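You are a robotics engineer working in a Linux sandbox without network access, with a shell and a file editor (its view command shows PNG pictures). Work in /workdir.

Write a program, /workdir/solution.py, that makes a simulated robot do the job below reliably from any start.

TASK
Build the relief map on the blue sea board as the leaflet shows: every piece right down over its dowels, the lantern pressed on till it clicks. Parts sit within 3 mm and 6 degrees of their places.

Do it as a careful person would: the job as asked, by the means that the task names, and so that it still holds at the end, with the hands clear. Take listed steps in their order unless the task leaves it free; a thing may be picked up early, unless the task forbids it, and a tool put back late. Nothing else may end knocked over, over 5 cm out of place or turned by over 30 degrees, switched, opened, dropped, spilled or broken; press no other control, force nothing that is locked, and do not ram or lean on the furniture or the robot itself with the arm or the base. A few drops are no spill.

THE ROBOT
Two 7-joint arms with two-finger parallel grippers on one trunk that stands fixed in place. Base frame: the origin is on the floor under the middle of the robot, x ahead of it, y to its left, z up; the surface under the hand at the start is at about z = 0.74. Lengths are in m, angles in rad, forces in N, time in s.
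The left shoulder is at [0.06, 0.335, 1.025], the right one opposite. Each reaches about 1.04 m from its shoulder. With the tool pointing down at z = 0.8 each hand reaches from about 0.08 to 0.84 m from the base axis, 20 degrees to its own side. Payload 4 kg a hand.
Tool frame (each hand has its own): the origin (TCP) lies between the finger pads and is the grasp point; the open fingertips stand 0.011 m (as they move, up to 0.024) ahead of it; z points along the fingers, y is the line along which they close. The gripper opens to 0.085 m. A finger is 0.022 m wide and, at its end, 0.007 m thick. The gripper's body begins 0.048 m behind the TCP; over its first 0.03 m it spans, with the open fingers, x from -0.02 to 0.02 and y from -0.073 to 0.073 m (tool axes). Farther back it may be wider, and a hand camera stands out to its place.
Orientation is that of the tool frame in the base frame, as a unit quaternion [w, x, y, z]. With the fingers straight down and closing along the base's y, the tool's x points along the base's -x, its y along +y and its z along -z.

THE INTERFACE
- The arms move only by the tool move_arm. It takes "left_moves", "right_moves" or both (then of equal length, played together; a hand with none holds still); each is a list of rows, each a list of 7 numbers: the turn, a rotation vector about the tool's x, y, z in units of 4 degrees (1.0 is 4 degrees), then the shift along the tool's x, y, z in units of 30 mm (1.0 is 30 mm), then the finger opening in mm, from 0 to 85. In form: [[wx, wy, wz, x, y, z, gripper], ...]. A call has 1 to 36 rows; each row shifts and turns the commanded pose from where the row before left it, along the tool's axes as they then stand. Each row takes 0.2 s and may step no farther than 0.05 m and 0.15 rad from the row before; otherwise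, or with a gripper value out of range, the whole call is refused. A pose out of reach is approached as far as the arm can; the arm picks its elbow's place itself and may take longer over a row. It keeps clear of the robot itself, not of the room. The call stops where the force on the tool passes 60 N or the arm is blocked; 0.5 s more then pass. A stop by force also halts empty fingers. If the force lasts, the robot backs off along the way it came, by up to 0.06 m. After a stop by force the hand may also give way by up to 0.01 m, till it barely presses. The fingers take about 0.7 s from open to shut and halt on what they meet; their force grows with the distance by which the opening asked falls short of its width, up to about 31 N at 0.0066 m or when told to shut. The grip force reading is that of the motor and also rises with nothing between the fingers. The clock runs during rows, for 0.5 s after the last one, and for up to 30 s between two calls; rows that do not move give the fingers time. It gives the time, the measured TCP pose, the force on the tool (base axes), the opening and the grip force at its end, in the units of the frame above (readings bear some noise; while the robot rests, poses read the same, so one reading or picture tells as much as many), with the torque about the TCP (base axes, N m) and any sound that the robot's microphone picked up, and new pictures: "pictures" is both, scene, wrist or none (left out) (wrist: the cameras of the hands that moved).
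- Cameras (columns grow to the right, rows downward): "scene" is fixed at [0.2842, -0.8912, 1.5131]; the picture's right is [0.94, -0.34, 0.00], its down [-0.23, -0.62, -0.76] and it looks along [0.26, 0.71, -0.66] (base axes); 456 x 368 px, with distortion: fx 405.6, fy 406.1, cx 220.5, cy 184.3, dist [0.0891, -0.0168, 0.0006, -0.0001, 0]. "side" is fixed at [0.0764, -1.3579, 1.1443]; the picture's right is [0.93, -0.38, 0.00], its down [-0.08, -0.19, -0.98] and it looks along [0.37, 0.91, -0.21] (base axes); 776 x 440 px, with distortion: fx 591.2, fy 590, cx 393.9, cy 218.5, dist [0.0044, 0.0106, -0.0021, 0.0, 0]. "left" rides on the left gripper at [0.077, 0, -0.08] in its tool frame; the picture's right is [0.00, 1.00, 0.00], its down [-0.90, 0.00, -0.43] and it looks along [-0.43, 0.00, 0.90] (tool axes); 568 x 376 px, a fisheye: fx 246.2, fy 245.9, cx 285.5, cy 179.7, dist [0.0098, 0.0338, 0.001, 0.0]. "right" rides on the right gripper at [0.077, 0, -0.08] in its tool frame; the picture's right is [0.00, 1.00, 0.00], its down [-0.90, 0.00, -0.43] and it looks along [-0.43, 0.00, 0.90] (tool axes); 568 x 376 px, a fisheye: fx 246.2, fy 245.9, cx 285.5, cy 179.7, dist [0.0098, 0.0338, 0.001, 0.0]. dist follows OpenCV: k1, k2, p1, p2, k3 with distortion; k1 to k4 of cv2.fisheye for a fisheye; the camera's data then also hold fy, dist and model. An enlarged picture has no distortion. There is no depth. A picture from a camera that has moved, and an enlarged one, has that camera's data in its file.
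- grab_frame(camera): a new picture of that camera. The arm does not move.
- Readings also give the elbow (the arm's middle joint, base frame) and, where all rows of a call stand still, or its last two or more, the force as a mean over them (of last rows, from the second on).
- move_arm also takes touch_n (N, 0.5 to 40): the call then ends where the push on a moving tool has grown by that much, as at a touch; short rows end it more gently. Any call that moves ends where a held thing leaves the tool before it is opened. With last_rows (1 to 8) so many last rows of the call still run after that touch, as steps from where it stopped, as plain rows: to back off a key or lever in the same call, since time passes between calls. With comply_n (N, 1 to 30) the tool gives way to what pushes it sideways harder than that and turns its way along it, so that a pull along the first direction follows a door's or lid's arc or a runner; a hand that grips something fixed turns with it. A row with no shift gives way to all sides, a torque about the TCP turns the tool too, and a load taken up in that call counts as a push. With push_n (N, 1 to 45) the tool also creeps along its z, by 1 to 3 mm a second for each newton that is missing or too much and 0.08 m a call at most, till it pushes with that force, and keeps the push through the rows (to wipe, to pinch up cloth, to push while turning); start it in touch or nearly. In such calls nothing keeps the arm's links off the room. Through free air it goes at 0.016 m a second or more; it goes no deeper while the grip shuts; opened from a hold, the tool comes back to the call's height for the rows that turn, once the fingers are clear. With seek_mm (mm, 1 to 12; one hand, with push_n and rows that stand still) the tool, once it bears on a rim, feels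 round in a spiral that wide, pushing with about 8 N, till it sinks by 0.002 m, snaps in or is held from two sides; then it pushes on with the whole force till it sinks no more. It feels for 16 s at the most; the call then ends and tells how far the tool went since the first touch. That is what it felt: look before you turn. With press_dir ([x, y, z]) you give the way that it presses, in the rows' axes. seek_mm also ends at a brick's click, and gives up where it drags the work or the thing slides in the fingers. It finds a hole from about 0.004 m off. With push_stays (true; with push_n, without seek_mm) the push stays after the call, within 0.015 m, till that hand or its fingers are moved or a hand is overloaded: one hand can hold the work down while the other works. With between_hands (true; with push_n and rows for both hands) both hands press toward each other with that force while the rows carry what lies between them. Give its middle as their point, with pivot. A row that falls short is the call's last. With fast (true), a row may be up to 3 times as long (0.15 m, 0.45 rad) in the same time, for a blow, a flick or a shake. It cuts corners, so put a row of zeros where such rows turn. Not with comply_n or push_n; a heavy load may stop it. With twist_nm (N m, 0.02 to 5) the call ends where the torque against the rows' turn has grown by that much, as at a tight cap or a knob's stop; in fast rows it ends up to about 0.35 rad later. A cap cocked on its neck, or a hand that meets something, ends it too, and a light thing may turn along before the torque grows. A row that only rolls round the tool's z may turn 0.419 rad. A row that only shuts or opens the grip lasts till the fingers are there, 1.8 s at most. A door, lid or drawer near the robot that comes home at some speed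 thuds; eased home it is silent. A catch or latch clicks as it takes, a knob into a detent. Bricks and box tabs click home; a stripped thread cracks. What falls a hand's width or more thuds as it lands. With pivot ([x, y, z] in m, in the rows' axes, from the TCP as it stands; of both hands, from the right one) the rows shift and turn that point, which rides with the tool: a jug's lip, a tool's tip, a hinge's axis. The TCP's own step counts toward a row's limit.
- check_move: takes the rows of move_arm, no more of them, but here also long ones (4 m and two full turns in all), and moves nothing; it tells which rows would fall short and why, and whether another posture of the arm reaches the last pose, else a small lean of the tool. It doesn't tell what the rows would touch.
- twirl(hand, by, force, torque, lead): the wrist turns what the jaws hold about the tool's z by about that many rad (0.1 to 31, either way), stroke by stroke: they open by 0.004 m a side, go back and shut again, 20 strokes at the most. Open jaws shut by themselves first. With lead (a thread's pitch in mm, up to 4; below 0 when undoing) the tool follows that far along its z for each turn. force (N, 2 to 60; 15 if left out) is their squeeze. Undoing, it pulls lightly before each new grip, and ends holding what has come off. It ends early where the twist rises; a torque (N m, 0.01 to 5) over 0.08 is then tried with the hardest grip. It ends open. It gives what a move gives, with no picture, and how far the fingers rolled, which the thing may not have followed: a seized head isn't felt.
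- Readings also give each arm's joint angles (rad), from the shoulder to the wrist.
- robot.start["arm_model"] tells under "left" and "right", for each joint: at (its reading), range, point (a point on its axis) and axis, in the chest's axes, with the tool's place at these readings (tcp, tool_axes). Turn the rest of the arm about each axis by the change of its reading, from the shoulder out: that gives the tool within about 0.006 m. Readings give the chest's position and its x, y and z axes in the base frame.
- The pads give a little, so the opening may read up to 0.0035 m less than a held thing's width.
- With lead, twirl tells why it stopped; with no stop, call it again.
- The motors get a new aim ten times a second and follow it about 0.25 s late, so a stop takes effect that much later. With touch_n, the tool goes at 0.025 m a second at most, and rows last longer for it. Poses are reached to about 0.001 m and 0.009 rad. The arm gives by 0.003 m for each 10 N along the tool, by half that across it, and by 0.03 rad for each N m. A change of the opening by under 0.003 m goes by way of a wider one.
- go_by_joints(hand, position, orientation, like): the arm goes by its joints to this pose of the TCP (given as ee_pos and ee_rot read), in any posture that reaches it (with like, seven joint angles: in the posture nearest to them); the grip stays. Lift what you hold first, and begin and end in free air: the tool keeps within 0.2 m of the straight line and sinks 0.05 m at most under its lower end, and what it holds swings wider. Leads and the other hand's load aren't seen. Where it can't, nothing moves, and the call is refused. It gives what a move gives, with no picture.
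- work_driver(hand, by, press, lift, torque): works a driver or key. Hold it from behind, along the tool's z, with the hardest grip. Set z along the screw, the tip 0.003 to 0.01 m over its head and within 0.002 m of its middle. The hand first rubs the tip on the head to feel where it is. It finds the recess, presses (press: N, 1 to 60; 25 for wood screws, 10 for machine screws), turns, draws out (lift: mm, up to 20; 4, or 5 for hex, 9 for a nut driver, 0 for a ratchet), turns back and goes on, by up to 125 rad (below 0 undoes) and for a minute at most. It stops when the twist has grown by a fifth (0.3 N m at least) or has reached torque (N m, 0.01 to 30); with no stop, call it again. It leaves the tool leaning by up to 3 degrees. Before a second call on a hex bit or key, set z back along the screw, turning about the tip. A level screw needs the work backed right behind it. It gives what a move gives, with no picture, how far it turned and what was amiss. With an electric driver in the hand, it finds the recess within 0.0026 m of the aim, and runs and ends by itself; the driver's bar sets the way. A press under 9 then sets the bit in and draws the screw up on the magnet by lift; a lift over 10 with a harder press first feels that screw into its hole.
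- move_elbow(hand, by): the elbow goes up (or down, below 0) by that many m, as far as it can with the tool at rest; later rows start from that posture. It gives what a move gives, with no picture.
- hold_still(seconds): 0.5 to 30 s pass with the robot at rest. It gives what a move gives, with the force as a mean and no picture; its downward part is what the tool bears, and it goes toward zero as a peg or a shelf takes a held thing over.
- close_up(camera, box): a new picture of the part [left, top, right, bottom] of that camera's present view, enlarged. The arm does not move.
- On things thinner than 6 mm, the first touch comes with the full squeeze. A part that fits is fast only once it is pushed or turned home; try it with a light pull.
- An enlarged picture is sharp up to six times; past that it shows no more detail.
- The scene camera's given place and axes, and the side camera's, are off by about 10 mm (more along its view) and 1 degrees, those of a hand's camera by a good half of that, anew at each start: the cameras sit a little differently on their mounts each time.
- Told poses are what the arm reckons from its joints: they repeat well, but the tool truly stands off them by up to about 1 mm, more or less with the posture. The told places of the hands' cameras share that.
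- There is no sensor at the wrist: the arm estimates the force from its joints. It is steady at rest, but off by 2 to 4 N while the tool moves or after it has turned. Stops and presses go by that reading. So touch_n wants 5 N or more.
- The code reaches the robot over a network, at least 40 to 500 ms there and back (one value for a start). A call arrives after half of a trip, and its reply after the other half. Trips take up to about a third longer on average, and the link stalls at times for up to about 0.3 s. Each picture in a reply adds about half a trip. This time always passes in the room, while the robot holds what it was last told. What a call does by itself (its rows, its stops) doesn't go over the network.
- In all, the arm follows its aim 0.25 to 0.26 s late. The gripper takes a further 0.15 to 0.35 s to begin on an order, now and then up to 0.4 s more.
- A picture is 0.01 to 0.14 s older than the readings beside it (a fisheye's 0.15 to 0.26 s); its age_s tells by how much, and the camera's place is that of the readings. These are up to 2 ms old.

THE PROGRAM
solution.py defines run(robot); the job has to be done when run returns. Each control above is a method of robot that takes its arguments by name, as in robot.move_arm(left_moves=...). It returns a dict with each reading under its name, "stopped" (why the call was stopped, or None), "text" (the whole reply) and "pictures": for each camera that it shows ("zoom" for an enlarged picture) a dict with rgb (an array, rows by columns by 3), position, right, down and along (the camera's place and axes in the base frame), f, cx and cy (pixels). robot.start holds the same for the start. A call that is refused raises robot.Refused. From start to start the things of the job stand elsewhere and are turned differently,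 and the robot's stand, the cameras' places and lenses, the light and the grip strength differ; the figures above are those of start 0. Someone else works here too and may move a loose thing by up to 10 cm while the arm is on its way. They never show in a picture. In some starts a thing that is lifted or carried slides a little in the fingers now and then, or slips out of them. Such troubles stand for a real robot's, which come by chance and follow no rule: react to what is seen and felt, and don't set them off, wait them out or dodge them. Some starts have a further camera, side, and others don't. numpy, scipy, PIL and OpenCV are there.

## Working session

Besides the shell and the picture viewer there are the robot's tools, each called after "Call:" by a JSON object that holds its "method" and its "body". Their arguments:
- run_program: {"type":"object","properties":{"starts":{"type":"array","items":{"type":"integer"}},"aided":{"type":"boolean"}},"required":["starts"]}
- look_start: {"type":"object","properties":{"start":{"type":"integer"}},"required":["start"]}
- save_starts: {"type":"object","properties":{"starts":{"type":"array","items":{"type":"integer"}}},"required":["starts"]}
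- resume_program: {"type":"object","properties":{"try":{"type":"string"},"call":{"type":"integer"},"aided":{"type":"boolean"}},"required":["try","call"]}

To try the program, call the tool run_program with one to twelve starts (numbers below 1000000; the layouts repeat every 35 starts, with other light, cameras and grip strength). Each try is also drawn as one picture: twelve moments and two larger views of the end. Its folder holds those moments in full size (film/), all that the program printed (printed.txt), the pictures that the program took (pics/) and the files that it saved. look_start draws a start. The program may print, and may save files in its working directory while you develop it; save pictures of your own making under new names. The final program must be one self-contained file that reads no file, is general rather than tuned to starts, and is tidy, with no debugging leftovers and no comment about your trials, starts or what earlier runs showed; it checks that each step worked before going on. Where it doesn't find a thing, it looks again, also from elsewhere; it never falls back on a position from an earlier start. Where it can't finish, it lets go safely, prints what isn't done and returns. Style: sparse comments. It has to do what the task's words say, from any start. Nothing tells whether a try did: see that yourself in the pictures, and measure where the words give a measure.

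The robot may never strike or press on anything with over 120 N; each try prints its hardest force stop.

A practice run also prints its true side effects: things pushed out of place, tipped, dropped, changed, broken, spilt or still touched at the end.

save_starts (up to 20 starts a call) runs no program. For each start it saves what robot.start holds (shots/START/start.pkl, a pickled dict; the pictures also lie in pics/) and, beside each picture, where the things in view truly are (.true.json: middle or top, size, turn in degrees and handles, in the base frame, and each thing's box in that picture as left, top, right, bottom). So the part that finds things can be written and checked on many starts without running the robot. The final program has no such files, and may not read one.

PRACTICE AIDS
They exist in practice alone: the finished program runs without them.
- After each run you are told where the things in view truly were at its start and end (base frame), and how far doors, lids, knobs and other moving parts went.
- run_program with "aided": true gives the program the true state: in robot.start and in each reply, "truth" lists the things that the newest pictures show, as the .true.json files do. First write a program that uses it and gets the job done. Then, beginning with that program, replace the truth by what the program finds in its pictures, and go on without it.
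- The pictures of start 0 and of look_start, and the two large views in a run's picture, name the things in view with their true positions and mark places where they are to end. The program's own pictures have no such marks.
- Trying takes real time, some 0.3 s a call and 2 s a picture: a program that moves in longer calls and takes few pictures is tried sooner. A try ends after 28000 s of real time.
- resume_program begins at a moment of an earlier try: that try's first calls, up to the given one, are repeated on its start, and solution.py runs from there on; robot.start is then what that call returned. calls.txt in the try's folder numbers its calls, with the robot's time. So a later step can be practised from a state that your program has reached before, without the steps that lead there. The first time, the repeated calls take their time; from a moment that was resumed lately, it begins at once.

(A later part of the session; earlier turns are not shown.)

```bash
            raise Setback(f"the {part.kind.name} slipped out")

    def look_at(self, point, distance, arms=None, size=0.25, **wishes):
        """A view of the place from the best viewpoint that can be reached; without a size, the whole fisheye view."""
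        for arm, tool in itertools.islice(viewpoints(self.bench, arms or self.arms, point, distance, **wishes), 0, 20, 4):
            arm.opening = WIDE_OPEN
            with contextlib.suppress(Setback):
                self.travel(arm, tool)
                return arm, arm.look(around(point, size) if size else None)
        raise Setback("there is no viewpoint within reach")

    # -- finding things

    def first_views(self):
        def fixed(pictures):
            return [View(pictures[name], camera_pose(pictures[name])) for name in ("scene", "side") if name in pictures]

        pictures = self.robot.start["pictures"]
        yield from [arm.view(pictures[arm.name], arm.width) for arm in self.arms] + fixed(pictures)
        for arm in self.arms:
            arm.unwind()
        yield from fixed(self.robot.grab_frame(camera="scene")["pictures"])
        for arm, aside in itertools.product(self.arms, (0.2, 0.0)):
            arm.go(frame((0.42, aside * arm.side, 1.05), hand_axes(np.pi, 20 * DEG)))
            yield arm.look()
            arm.go(arm.rest)

    def find_board(self):
        for view in self.first_views():
            match = sight_board(view, BOARD_HEIGHT)
            if match:
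                self.bench = Bench(level((*match.pose[:2, 3], BOARD_HEIGHT), yaw_of(match.pose)))
                return
        raise Setback("the board is not to be seen")

    def survey(self):
        """Seats each hand's camera by the board, then finds the leaflet and the parts."""
        bench, sightings, leaflets = self.bench, [], []
        for arm in self.arms:
            arm.unwind()
        for arm in self.arms:
            before = len(sightings)
            for wind, lean in ((0.6, 0), (2.0, 10), (4.6, 10), (3.2, 30), (1.3, 0), (3.9, 20), (2.6, 20), (5.2, 0)):
                if len(sightings) < before + 4:
                    _, view = self.look_at(bench.board[:3, 3], 0.27, [arm], 0.17, wind=wind, lean=lean * DEG)
                    match = sight_board(view, bench.board[2, 3])
                    sightings += [(arm, view.told, inv(view.pose) @ match.pose)] if match else []
            if len(sightings) < before + 3:
                raise Setback(f"the {arm.name} hand's camera does not see the board well")
            board, mounts, miss = calibrate(sightings)
            note("calibration", len(sightings), miss, board[:3, 3] / MM)
            if miss > 3:
                raise Setback("the views of the board disagree")
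            bench.set_board(board)
            for other, mount in mounts.items():
                other.mount = mount
            for wind, enough in ((3.2, 0.68), (2.4, 0.6)):
                if not leaflets or leaflets[0].share < enough:
                    _, view = self.look_at(apply(board, np.array([0, 0.13, 0.03])), 0.32, [arm], None, wind=wind, lean=50 * DEG)
                    leaflets = sorted(leaflets + [sight_leaflet(view, board)], key=lambda match: -match.share)
                    note("leaflet", show(inv(board) @ leaflets[0].pose), leaflets[0].share, leaflets[0].count)
                    bench.leaflets = [leaflets[0].pose] if leaflets[0].share > 0.55 else bench.leaflets
            for spot in bench.spots(arm.side):
                self.inspect(spot, 0.42, [arm])
        note("missing", [p.kind.name for p in bench.parts if p.lost])
        for part in bench.parts:
            if part.lost:
                self.seek(part, 20 * DEG)

    def check_board(self):
        """Makes sure that the board is where it was, or else finds it again."""
        bench = self.bench
        for distance, slant in ((0.3, 0), (0.38, 15), (0.34, 30)):
            _, view = self.look_at(bench.board[:3, 3], distance, size=0.6 * distance, slant=slant * DEG)
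            match = fit([view], BOARD, bench.board, IN_VIEW, CLOSE, bench.things()[1:])
            note("check board %.2f %d" % (match.share, match.count), show(inv(bench.board) @ match.pose))
            if match.share < 0.7:
                match = sight_board(view, bench.board[2, 3], lambda pose: [
                    (p.kind.body, pose @ inv(bench.board) @ p.pose) for p in bench.parts if p.placed])
            if match:
                if norm(match.pose[:2, 3] - bench.board[:2, 3]) > 1.5 * MM or abs(yaw_of(inv(bench.board) @ match.pose)) > 0.01:
                    bench.move_board(match.pose)
                return
        raise Setback("the board is not to be seen")

    def inspect(self, point, distance, arms=None, size=0.25, **wishes):
        """Looks over a stretch of the table, and closer at whatever there could be a missing part."""
        arm, view = self.look_at(point, distance, arms, size, **wishes)
        riddles, tried = refresh(view, self.bench)[1], []
        for tint, middle, length, _ in riddles:
            missing = [p.kind for p in self.bench.parts if p.lost and not p.fallen]
            wanted = any(tint in kind.tints and 14 * MM < length < 2.5 * kind.body.radius + 0.02 for kind in missing)
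            if wanted and len(tried) < 3 and all(norm(middle - other) > 0.04 for other in tried):
                tried.append(middle)
                seen = refresh(arm.look(around(middle, 0.03 + 0.6 * length)), self.bench)[0]
                note("riddle", tint, middle, round(length / MM), [p.kind.name for p in seen])
        return view, riddles

    def examine(self, part, point):
        """Looks from two sides at a place where a missing part may lie."""
        kind, bench, views = part.kind, self.bench, []
        for slant in (15, 35):
            wishes = dict(size=kind.body.radius + 0.035, slant=slant * DEG, unlike=views)
            views.append(self.look_at(point, 0.18 + kind.body.radius, **wishes)[1])
        places = [bench.board @ spot for index, (other, spot) in enumerate(LEAFLET_ORDER) if other is kind and index not in self.done]
        match = sight_fallen(views, bench, part, point, [pose for pose in places if norm(pose[:3, 3] - point) < 0.1])
        note("examine", kind.name, point, "%.2f %d" % (match.share, match.count), apply(match.pose, kind.body.middle), "tilt %.0f" % (tilt_of(match.pose) / DEG))
        if match.share > 0.66 and match.count >= 40:
            part.pose, part.lost, part.fallen = match.pose, False, True
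            if tilt_of(part.pose) < (6 if kind.round else 2.5) * DEG:
                part.pose = level(part.middle, yaw_of(part.pose)) @ frame(-kind.body.middle)
                if part.pose[2, 3] < bench.table + 3 * MM:
                    part.pose[2, 3], part.fallen = bench.table, False

    def seek(self, part, slant=0.0):
        """Looks for a missing part: first where it was, then all over the table."""
        bench, tried = self.bench, []
        places = [(spot, 0.36, 0.25) for spot in bench.spots(1) + bench.spots(-1) + [bench.board[:3, 3]]]
        if part.pose is not None:
            last = np.r_[part.middle[:2], bench.table + 0.02]
            places = [(last, 0.3, 0.17)] + sorted(places, key=lambda place: norm(place[0] - last))
        for point, distance, size in places:
            with contextlib.suppress(Setback):
                view, riddles = self.inspect(point, distance, size=size, slant=slant)
                hunches = suspects(view, bench, part, riddles)[:3] if part.lost else []
                for hunch in hunches + [point] * (part.fallen and distance < 0.33):
                    if part.lost and all(norm((hunch - other)[:2]) > 0.025 for other in tried):
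                        tried.append(hunch)
                        self.examine(part, hunch)
            if not part.lost:
                return

    # -- handling

    def approach(self, arm, part, tool, opening):
        """Brings the hand over a pose at the part and looks again. Gives that pose, moved as the part has."""
        kind, before = part.kind, part.pose
        arm.opening = opening
        self.travel(arm, lead_in(arm, tool)[0])
        view = arm.look(np.r_[apply(part.pose, kind.body.skin), around(part.middle, 0.04)])
        if part not in refresh(view, self.bench)[0]:
            part.lost = True
            raise Setback(f"the {kind.name} is not where it was")
        part.pose = facing_like(kind, part.pose, before)
        moved = untwist(inv(before) @ part.pose)
        note("take", arm.name, "lean %.0f roll %.0f" % (np.arcsin(tool[2, 0]) / DEG, np.arcsin(tool[2, 1]) / DEG), "moved", show(inv(before) @ part.pose))
        if norm(moved[:3]) > 12 * MM or norm(moved[3:]) > 10 * DEG:
            raise Setback(f"the {kind.name} has been moved")
        return part.pose @ inv(before) @ tool

    def take(self, part, pick):
        arm, kind = pick.arm, part.kind
        tool = self.approach(arm, part, pick.tool, pick.opening)
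        if self.bench.clutter(part).room(tool, pick.opening) < 0.5 * MM:
            raise Setback(f"there is no room round the {kind.name}")
        hover, near = lead_in(arm, tool)
        stopped = arm.play(arm.between(arm.pose, near, 0.01) + arm.between(near, tool, 4 * MM) + [tool], touch_n=9)
        reached = not stopped or norm(arm.pose[:3, 3] - tool[:3, 3]) < 2.5 * MM
        if reached:
            arm.grip(0)
        note("width %.1f of %.1f" % (arm.width / MM, pick.grasp.width / MM), show(inv(tool) @ arm.pose), arm.reading("wrist_force"), stopped and stopped[:60])
        if not reached or abs(arm.width - pick.grasp.width + MM) > (7 if part.fallen else 4) * MM or arm.width < 6 * MM:
            arm.grip(pick.opening)
            arm.go(near, hover, step=0.015)
            part.lost = True
            raise Setback(f"the grip missed the {kind.name}")
        arm.load, arm.held, arm.gripped = part, inv(arm.pose) @ tool @ inv(pick.grasp.tool), arm.width

    def release(self, arm, opening, *stations):
        arm.grip(opening)
        arm.load = None
        arm.go(*stations, *lead_in(arm, (stations or [arm.pose])[-1])[::-1], step=0.015)

    def drag(self, part, arm, tool, shift):
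        tool = self.approach(arm, part, tool, 0.04)
        arm.grip(0)
        arm.go(shifted(tool, 0.02 * UP), shifted(tool, 4 * MM * UP), step=0.015, rest=1)
        arm.go(shifted(tool, -3 * MM * UP), step=1 * MM, touch_n=5)
        start = arm.pose
        arm.play([start] * 3 + arm.between(start, shifted(start, shift), 6 * MM), push_n=8, press_dir=downward(arm))
        note("dragged", shift, arm.pose[:3, 3] - start[:3, 3], arm.reading("wrist_force"))
        part.pose, part.lost = shifted(part.pose, (arm.pose - start)[:3, 3] * [1, 1, 0]), True
        self.release(arm, 0)

    def sight_hold(self, arm, beside=np.zeros((0, 3))):
        """Looks how the load sits in the hand. Gives the view."""
        part, guess = arm.load, arm.pose @ arm.held
        view = arm.look(np.r_[apply(guess, part.kind.body.skin), beside])
        hold = sight_load(view, part.kind, guess)
        if part.fallen or hold.share < 0.6:
            hold = max(hold, sight_pinched(view, part.kind, guess), key=lambda match: match.share)
        note("  hold %.2f %d" % (hold.share, hold.count), show(inv(guess) @ hold.pose))
        if hold.share > 0.55:
            arm.held = inv(arm.pose) @ hold.pose
        return view, hold.share > 0.55

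    def gauge(self, arm, spot):
        """From one picture: how the load sits in the hand, and the pose of its place."""
        kind, bench = arm.load.kind, self.bench
        view, held = self.sight_hold(arm, around((bench.board @ spot)[:3, 3], 0.06))
        load = (kind.body, arm.pose @ arm.held)
        if not held or tilt_of(load[1]) > 15 * DEG:
            raise Setback(f"the {kind.name} sits badly in the hand")
        placed = [(p.kind.body, p.pose) for p in bench.parts if p.placed]
        board = fit([view], BOARD, bench.board, IN_VIEW, CLOSE, placed + [load])
        note("  board %.2f %d" % (board.share, board.count), show(inv(bench.board) @ board.pose))
        if board.share < 0.5 and board.count > 20:
            raise Setback("the board is not where it was")
        goal = board.pose @ spot
        if kind is LANTERN:
            under = next(p for p in bench.parts if p.kind is LIGHTHOUSE)
            match = fit([view], LIGHTHOUSE.body, board.pose @ inv(bench.board) @ under.pose, IN_VIEW, CLOSE, bench.things(under))
            note("  lighthouse %.2f %d" % (match.share, match.count), (match.pose[:3, 3] - goal[:3, 3]) / MM)
            if match.share > 0.6:
                goal[:2, 3] = match.pose[:2, 3]
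        return facing_like(kind, goal, load[1])

    def insert(self, arm, spot, put):
        """Lowers the load over its dowels and lets go."""
        part, kind = arm.load, arm.load.kind
        tips = pegs(kind, spot)
        height, clicked = tips[:, 2].max() + 5 * MM, False
        self.travel(arm, shifted(facing_like(kind, put.pose, put.tool @ arm.held), height * UP) @ inv(arm.held))
        for attempt in range(6):
            part.pose = arm.pose @ arm.held
            goal = self.gauge(arm, spot)
            off = inv(goal) @ arm.pose @ arm.held
            if attempt:
                height = apply(off, tips * [1, 1, 0])[:, 2].max() + 0.5 * MM
            seat = shifted(goal, np.r_[self.rng.normal(0, 0.4 * MM, 2), 0] * (attempt > 1)) @ inv(arm.held)
            top = shifted(seat, height * UP)
            way = arm.between(arm.pose, top, 2 * MM) + [top] + arm.between(top, shifted(seat, -1 * MM * UP), 2.2 * MM)
            stopped = arm.play(way + way[-1:], touch_n=8)
            self.check_load(arm)
            clicked |= arm.heard_click
            note("  off", show(off), "down", stopped and stopped[:18], show(inv(goal) @ arm.pose @ arm.held), arm.reading("wrist_force"))
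            if clicked or (arm.pose @ arm.held)[2, 3] - goal[2, 3] < min(0.65 * tips[:, 2].min(), 5.5 * MM):
                break
            arm.go(shifted(arm.pose, 3 * MM * UP))
        else:
            raise Setback(f"the {kind.name} does not go down")
        for force in (15, 30) if kind is LANTERN else ():
            if not clicked:
                arm.play([arm.pose] * 10, push_n=force, press_dir=downward(arm))
                clicked = arm.heard_click
                note("SETBACK", "second press", clicked)
        part.pose, part.fallen = goal, False
        self.release(arm, put.opening)
        return clicked or kind is not LANTERN

    def shows_in_place(self, view, part, spot):
        """Whether the view shows the part seated in its place; None if it shows too little of it."""
        bench = self.bench
        board = fit([view], BOARD, bench.board, IN_VIEW, CLOSE, bench.things()[1:])
        goal = facing_like(part.kind, board.pose @ spot, part.pose)
        there = fit([view], part.kind.body, goal, [MM, MM, 2 * MM, 0.02, 0.02, 0.02], CLOSE, bench.things(part))
        note("  set", part.kind.name, "%.2f %d" % (there.share, there.count), show(inv(goal) @ there.pose), "board %.2f %d" % (board.share, board.count), show(inv(bench.board) @ board.pose))
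        return there.share > 0.64 and sits(part.kind, there.pose, goal, 4.5 * MM) if there.count >= 15 else None

    def put_down(self, arm, put):
        """Sets a load that was taken upright on a free spot."""
        part = arm.load
        pose = facing_like(part.kind, put.pose, put.tool @ arm.held)
        self.travel(arm, shifted(pose, 0.02 * UP) @ inv(arm.held))
        if not self.sight_hold(arm)[1] or tilt_of(arm.pose @ arm.held) > 10 * DEG:
            raise Setback(f"the {part.kind.name} sits badly in the hand")
        self.lower(arm, facing_like(part.kind, pose, arm.pose @ arm.held) @ inv(arm.held))
        part.pose, part.fallen = pose, False
        self.release(arm, put.opening)

    def lower(self, arm, seat):
        arm.go(shifted(seat, 0.012 * UP), shifted(seat, -1.5 * MM * UP), step=2 * MM, touch_n=6)
        note("put down", seat[:3, 3], show(inv(seat) @ arm.pose))
        self.check_load(arm)

    def lay_down(self, arm):
        """Sets the load down on the table, however it is held: upright if that can be done."""
        part, kind, bench = arm.load, arm.load.kind, self.bench
        for looked in (False, True):
            part.pose = arm.pose @ arm.held
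            options = set_downs(bench, arm, part, Grasp(0, 0, inv(arm.held), arm.width))
            put = next((put for _, put in self.shuffled(options)[:8]
                        if route(arm, arm.pose, shifted(put.tool, 0.02 * UP), bench, arm.width, part, arm.held)), None)
            if not put:
                raise Setback(f"there is nowhere to set the {kind.name} down")
            note("lay down", put.pose[:3, 3], "lean %.0f roll %.0f tilt %.0f" % (np.arcsin(put.tool[2, 0]) / DEG, np.arcsin(put.tool[2, 1]) / DEG, tilt_of(put.pose) / DEG))
            above = shifted(put.tool, 0.02 * UP)
            self.travel(arm, above)
            if not looked:
                part.fallen, before = True, arm.held
                self.sight_hold(arm)
                slide = untwist(inv(facing_like(kind, before, arm.held)) @ arm.held)
                if norm(slide[:3]) < 3 * MM and norm(slide[3:]) < 3 * DEG:
                    break
        self.lower(arm, put.tool)
        part.pose, part.lost = shifted(toppled(kind, shifted(put.pose, -bench.table * UP)), bench.table * UP), True
        self.release(arm, put.opening, way_out(kind, put))

    # -- the order of work

    def shuffled(self, options):
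        """The options by their cost, which counts the less the more has gone wrong."""
        return sorted(options, key=lambda option: option[0] + self.failures * self.rng.random())

    def best_plan(self, parts, goal, rise):
        """(part, pick, put) of the best plan for any of these upright parts."""
        options = [(*plan, part) for part in parts for plan in plans(self.bench, self.arms, part, goal, rise)[:40]]
        for cost, pick, put, part in self.shuffled(options)[:10]:
            if workable(self.bench, part, pick, put, rise if put.pose is goal else 0.02):
                note("plan %.1f" % cost, "direct" if put.pose is goal else "staged")
                return part, pick, put
        return None

    def free(self, part):
        """Does something for a part that cannot be taken the usual way."""
        bench = self.bench
        drag = next(drags(bench, self.arms, part), None) if part.kind.flat and not part.fallen else None
        if drag and self.failures % 4 < 3:
            return self.drag(part, *drag)
        for cost, pick, _ in self.shuffled(rescues(bench, self.arms, part))[:1]:
            note("rescue %.1f" % cost)
            part.fallen = True
            self.take(part, pick)
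            return self.lay_down(pick.arm)
        outline = cKDTree(apply(part.pose, part.kind.body.skin))
        others = [(outline.query(apply(p.pose, p.kind.body.skin))[0].min(), p) for p in bench.parts
                  if not (p is part or p.placed or p.lost or p.fallen)]
        for distance, other in sorted(others, key=lambda entry: entry[0]):
            plan = self.best_plan([other], None, 0.03) if distance < 0.12 else None
            if plan:
                self.take(other, plan[1])
                return self.put_down(plan[1].arm, plan[2])
        raise Setback(f"there is no way to take the {part.kind.name}")

    def step(self, index):
        """Brings a part to this place of the leaflet's list, or nearer to it."""
        bench, (kind, spot) = self.bench, LEAFLET_ORDER[index]
        for part in bench.parts:
            if part.lost and (part.kind is kind or part.pose is not None and not self.failures):
                part.fallen |= self.failures > 1
                self.seek(part, self.failures % 3 * 18 * DEG)
        loose = [p for p in bench.parts if p.kind is kind and not p.placed and not p.lost]
        if not loose:
            raise Setback(f"the {kind.name} is not to be seen")
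        goal = bench.board @ spot
        loose = [p for p in loose if p.fallen][:1] or loose
        part = loose[0]
        if not sits(kind, part.pose, goal, (1.2 if kind is LANTERN else 2.5) * MM):
            plan = self.best_plan([p for p in loose if tilt_of(p.pose) < 3 * DEG], goal, max(pegs(kind, spot)[:, 2].max() + 5 * MM, 0.03))
            if not plan:
                return self.free(part)
            part, pick, put = plan
            self.take(part, pick)
            if put.pose is not goal:
                return self.put_down(pick.arm, put)
            clicked = self.insert(pick.arm, spot, put)
            view = pick.arm.look(np.r_[apply(part.pose, kind.body.skin), around(part.middle, 0.06)])
            if not (self.shows_in_place(view, part, spot) and clicked):
                part.lost = part.fallen = True
                raise Setback(f"the {kind.name} needs a closer look")
        part.pose, part.placed, part.fallen = facing_like(kind, goal, part.pose), True, False
        self.done[index] = part

    def free_hands(self):
        for arm, _ in itertools.product(self.arms, range(3)):
            if arm.load:
                with contextlib.suppress(Setback):
                    self.lay_down(arm)

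    def fill(self, index):
        self.failures = 0
        for _ in range(ATTEMPTS):
            try:
                self.step(index)
            except Setback as trouble:
                print(f"Trying again: {trouble}.")
                note("trouble", trouble)
                self.failures += 1
                self.free_hands()
                if any(arm.load for arm in self.arms):
                    raise
                if "board" in str(trouble) or self.failures % 3 == 0:
                    self.check_board()
            if index in self.done:
                return
        raise Setback(f"the {LEAFLET_ORDER[index][0].name} could not be put in its place")

    def review(self):
        """Looks over the map from several sides, and takes what doesn't show in its place off the list."""
        doubts, views = dict(self.done), []
        for slant in (10, 30, 30):
            if doubts:
                views.append(self.look_at(self.bench.board[:3, 3] + 0.03 * UP, 0.26, size=0.14, slant=slant * DEG, unlike=views)[1])
                doubts = {i: part for i, part in doubts.items() if not self.shows_in_place(views[-1], part, LEAFLET_ORDER[i][1])}
        for index, part in doubts.items():
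            note("SETBACK", "doubt", part.kind.name)
            part.placed, part.lost, part.fallen = False, True, True
            del self.done[index]

    def build(self):
        self.find_board()
        for last in (False, False, True):
            try:
                self.survey()
                break
            except Setback:
                if last:
                    raise
                self.check_board()
        for _ in range(2):
            for index in range(len(LEAFLET_ORDER)):
                if index not in self.done:
                    note("==", LEAFLET_ORDER[index][0].name)
                    self.fill(index)
            self.review()

    def withdraw(self):
        """Lets go of whatever is held and takes both hands clear."""
        self.free_hands()
        for arm in self.arms:
            with contextlib.suppress(Setback):
                if arm.load:
                    arm.go(shifted(arm.pose, (self.bench.table - arm.pose[2, 3]) * UP), step=4 * MM, touch_n=6)
                    self.release(arm, arm.width + 12 * MM)
                self.park(arm)


def run(robot):
    job = Job(robot)
    try:
        job.build()
    except (Setback, robot.Refused) as trouble:
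        print(f"Stopping: {trouble}.")
    if job.bench:
        job.withdraw()
    missing = [kind.name for index, (kind, _) in enumerate(LEAFLET_ORDER) if index not in job.done]
    print("Not done: " + ", ".join(missing) if missing else "The relief map is built.")
E
python - <<'E'
from ed import sub
sub('src/a_head.py',('import functools','import contextlib\nimport functools'))
sub('src/c_parts.py',('BOARD_THICKNESS = 20 * MM','BOARD_THICKNESS = 20 * MM\nBOARD_HEIGHT = 0.74 + BOARD_THICKNESS  # till it has been measured'))
sub('src/g_find.py',('"""The middle of the largest patch of blue, and the board\'s match if that patch is the whole board."""','"""The board\'s match at the largest patch of blue, if there is a good one."""'),
('        return None, None\n','        return None\n'),('    return middle, best if','    return best if'),('default=Match(None, 0.0, 0))','default=Match(board, 0.0, 0))'))
sub('src/e_arm.py',
('''        self.reply = self.robot.go_by_joints(
            hand=self.name, position=self.rest[:3, 3].tolist(), like=REST_JOINTS,
            orientation=np.roll(Rotation.from_matrix(self.rest[:3, :3]).as_quat(), 1).tolist())
''','''        try:
            self.reply = self.robot.go_by_joints(
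                hand=self.name, position=self.rest[:3, 3].tolist(), like=REST_JOINTS,
                orientation=np.roll(Rotation.from_matrix(self.rest[:3, :3]).as_quat(), 1).tolist())
        except self.robot.Refused:
            self.go(self.rest)
'''),
('    def wind(self, pose):','''    @property
    def heard_click(self):
        sounds = self.reply["text"].partition("heard:")[2].partition("\\n")[0]
        return "snap" in sounds or "click" in sounds

    def wind(self, pose):'''))
sub('src/h_job.py',('''        for _ in range(2):
            for index in range(len(LEAFLET_ORDER)):
                if index not in self.done:
                    note("==", LEAFLET_ORDER[index][0].name)
                    self.fill(index)
            self.review()
''','''        for reviewed in (False, True):
            for index in range(len(LEAFLET_ORDER)):
                if index not in self.done:
                    note("==", LEAFLET_ORDER[index][0].name)
                    self.fill(index)
            if not reviewed:
                self.review()
'''),('            if clicked or (arm.pose','            if clicked and kind is LANTERN or (arm.pose'))
E
cat > x1.py <<'E'
_run, _Job = run, Job.__init__
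def _init(self, robot):
    _Job(self, robot); LOG['job'] = self
Job.__init__ = _init
_print = print
def print(*a):
    if not str(a[0]).startswith('Trying'): _print(*a)
def run(robot):
    count_calls(robot)
    try: _run(robot)
    finally: dump()
E
cat > x3.py <<'E'
CH = dict(rng=None, n=0)
_go = Arm.go
def go(self, *stations, **o):
    if CH['rng'] is None: CH['rng'] = np.random.default_rng(int(abs(self.robot.start['left_ee_pos'][0]) * 1e4) + SEED)
    rng = CH['rng']
    if self.load and not o and len(stations) > 1 and not self.load.fallen and CH['n'] < MAXDROPS and rng.random() < PDROP.get(self.load.kind.name, PDROP['']):
        poses = []
        for s in stations: poses += self.between(poses[-1] if poses else self.pose, s, .03) + [s]
        n = int(rng.uniform(.25, .85) * len(poses)); poses = poses[:n + 2]; CH['n'] += 1
        steps = [untwist(inv(a) @ b) for a, b in zip([self.pose] + poses, poses)]
        rows = [[float(v) for v in (*s[3:] / (4 * DEG), *s[:3] / (30 * MM), 0 if j < n else min(85, self.width / MM + 12))] for j, s in enumerate(steps)]
        for f in range(0, len(rows), 36): self.reply = self.robot.move_arm(**{self.name + '_moves': rows[f:f + 36]})
        note('chaos'); _go(self, shifted(self.pose, .02 * UP)); self.grip(0)
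        return 'dropped'
    return _go(self, *stations, **o)
Arm.go = go
SEED, MAXDROPS, PDROP = 0, 6, {'': .25, 'lantern': .6, 'boat': .5, 'bridge': .4, 'tower': .4, 'lighthouse': .4}
E
sed -i "s/if a\[0\] in ('SETBACK', 'END'): print(line\[:110\])/if a[0] in ('SETBACK', 'END') and a[1] != 'DROP' or a[0] == 'trouble' and 'slipped' not in line: print(line[:75])/" x_log.py
python build.py x_log.py x1.py x3.py; python -m pyflakes ../solution.py 2>&1 | head; export OMP_NUM_THREADS=1 OPENBLAS_NUM_THREADS=1; python p1.py 0 18 39 44 47 53
```

```text
2047 lines
python3.13: No module named pyflakes
0 tree 91: [1.9 l pick -30/15 w25 put 60/0 tilt 1 fall 0 10s] 
18 tree 91: [6.5 l pick -15/15 w25 put 70/-0 tilt 6 fall 2 9s] 
39 short hill 180: [5.5 r pick 60/0 w32 put -55/-0 tilt 65 fall 3 7s] 
44 long hill 179: [19.7 r pick 30/-0 w33 put 30/-0 tilt 179 fall 0 16s] [7.2 r pick 50/-0 w41 put -65/-0 tilt 65 fall 15 10s] 
47 bridge 90: [3.6 l pick 40/0 w23 put -10/60 tilt 30 fall 2 10s] 
53 long beach 39: [4.2 l pick -30/-30 w55 put -25/10 tilt 4 fall -0 8s] 
```

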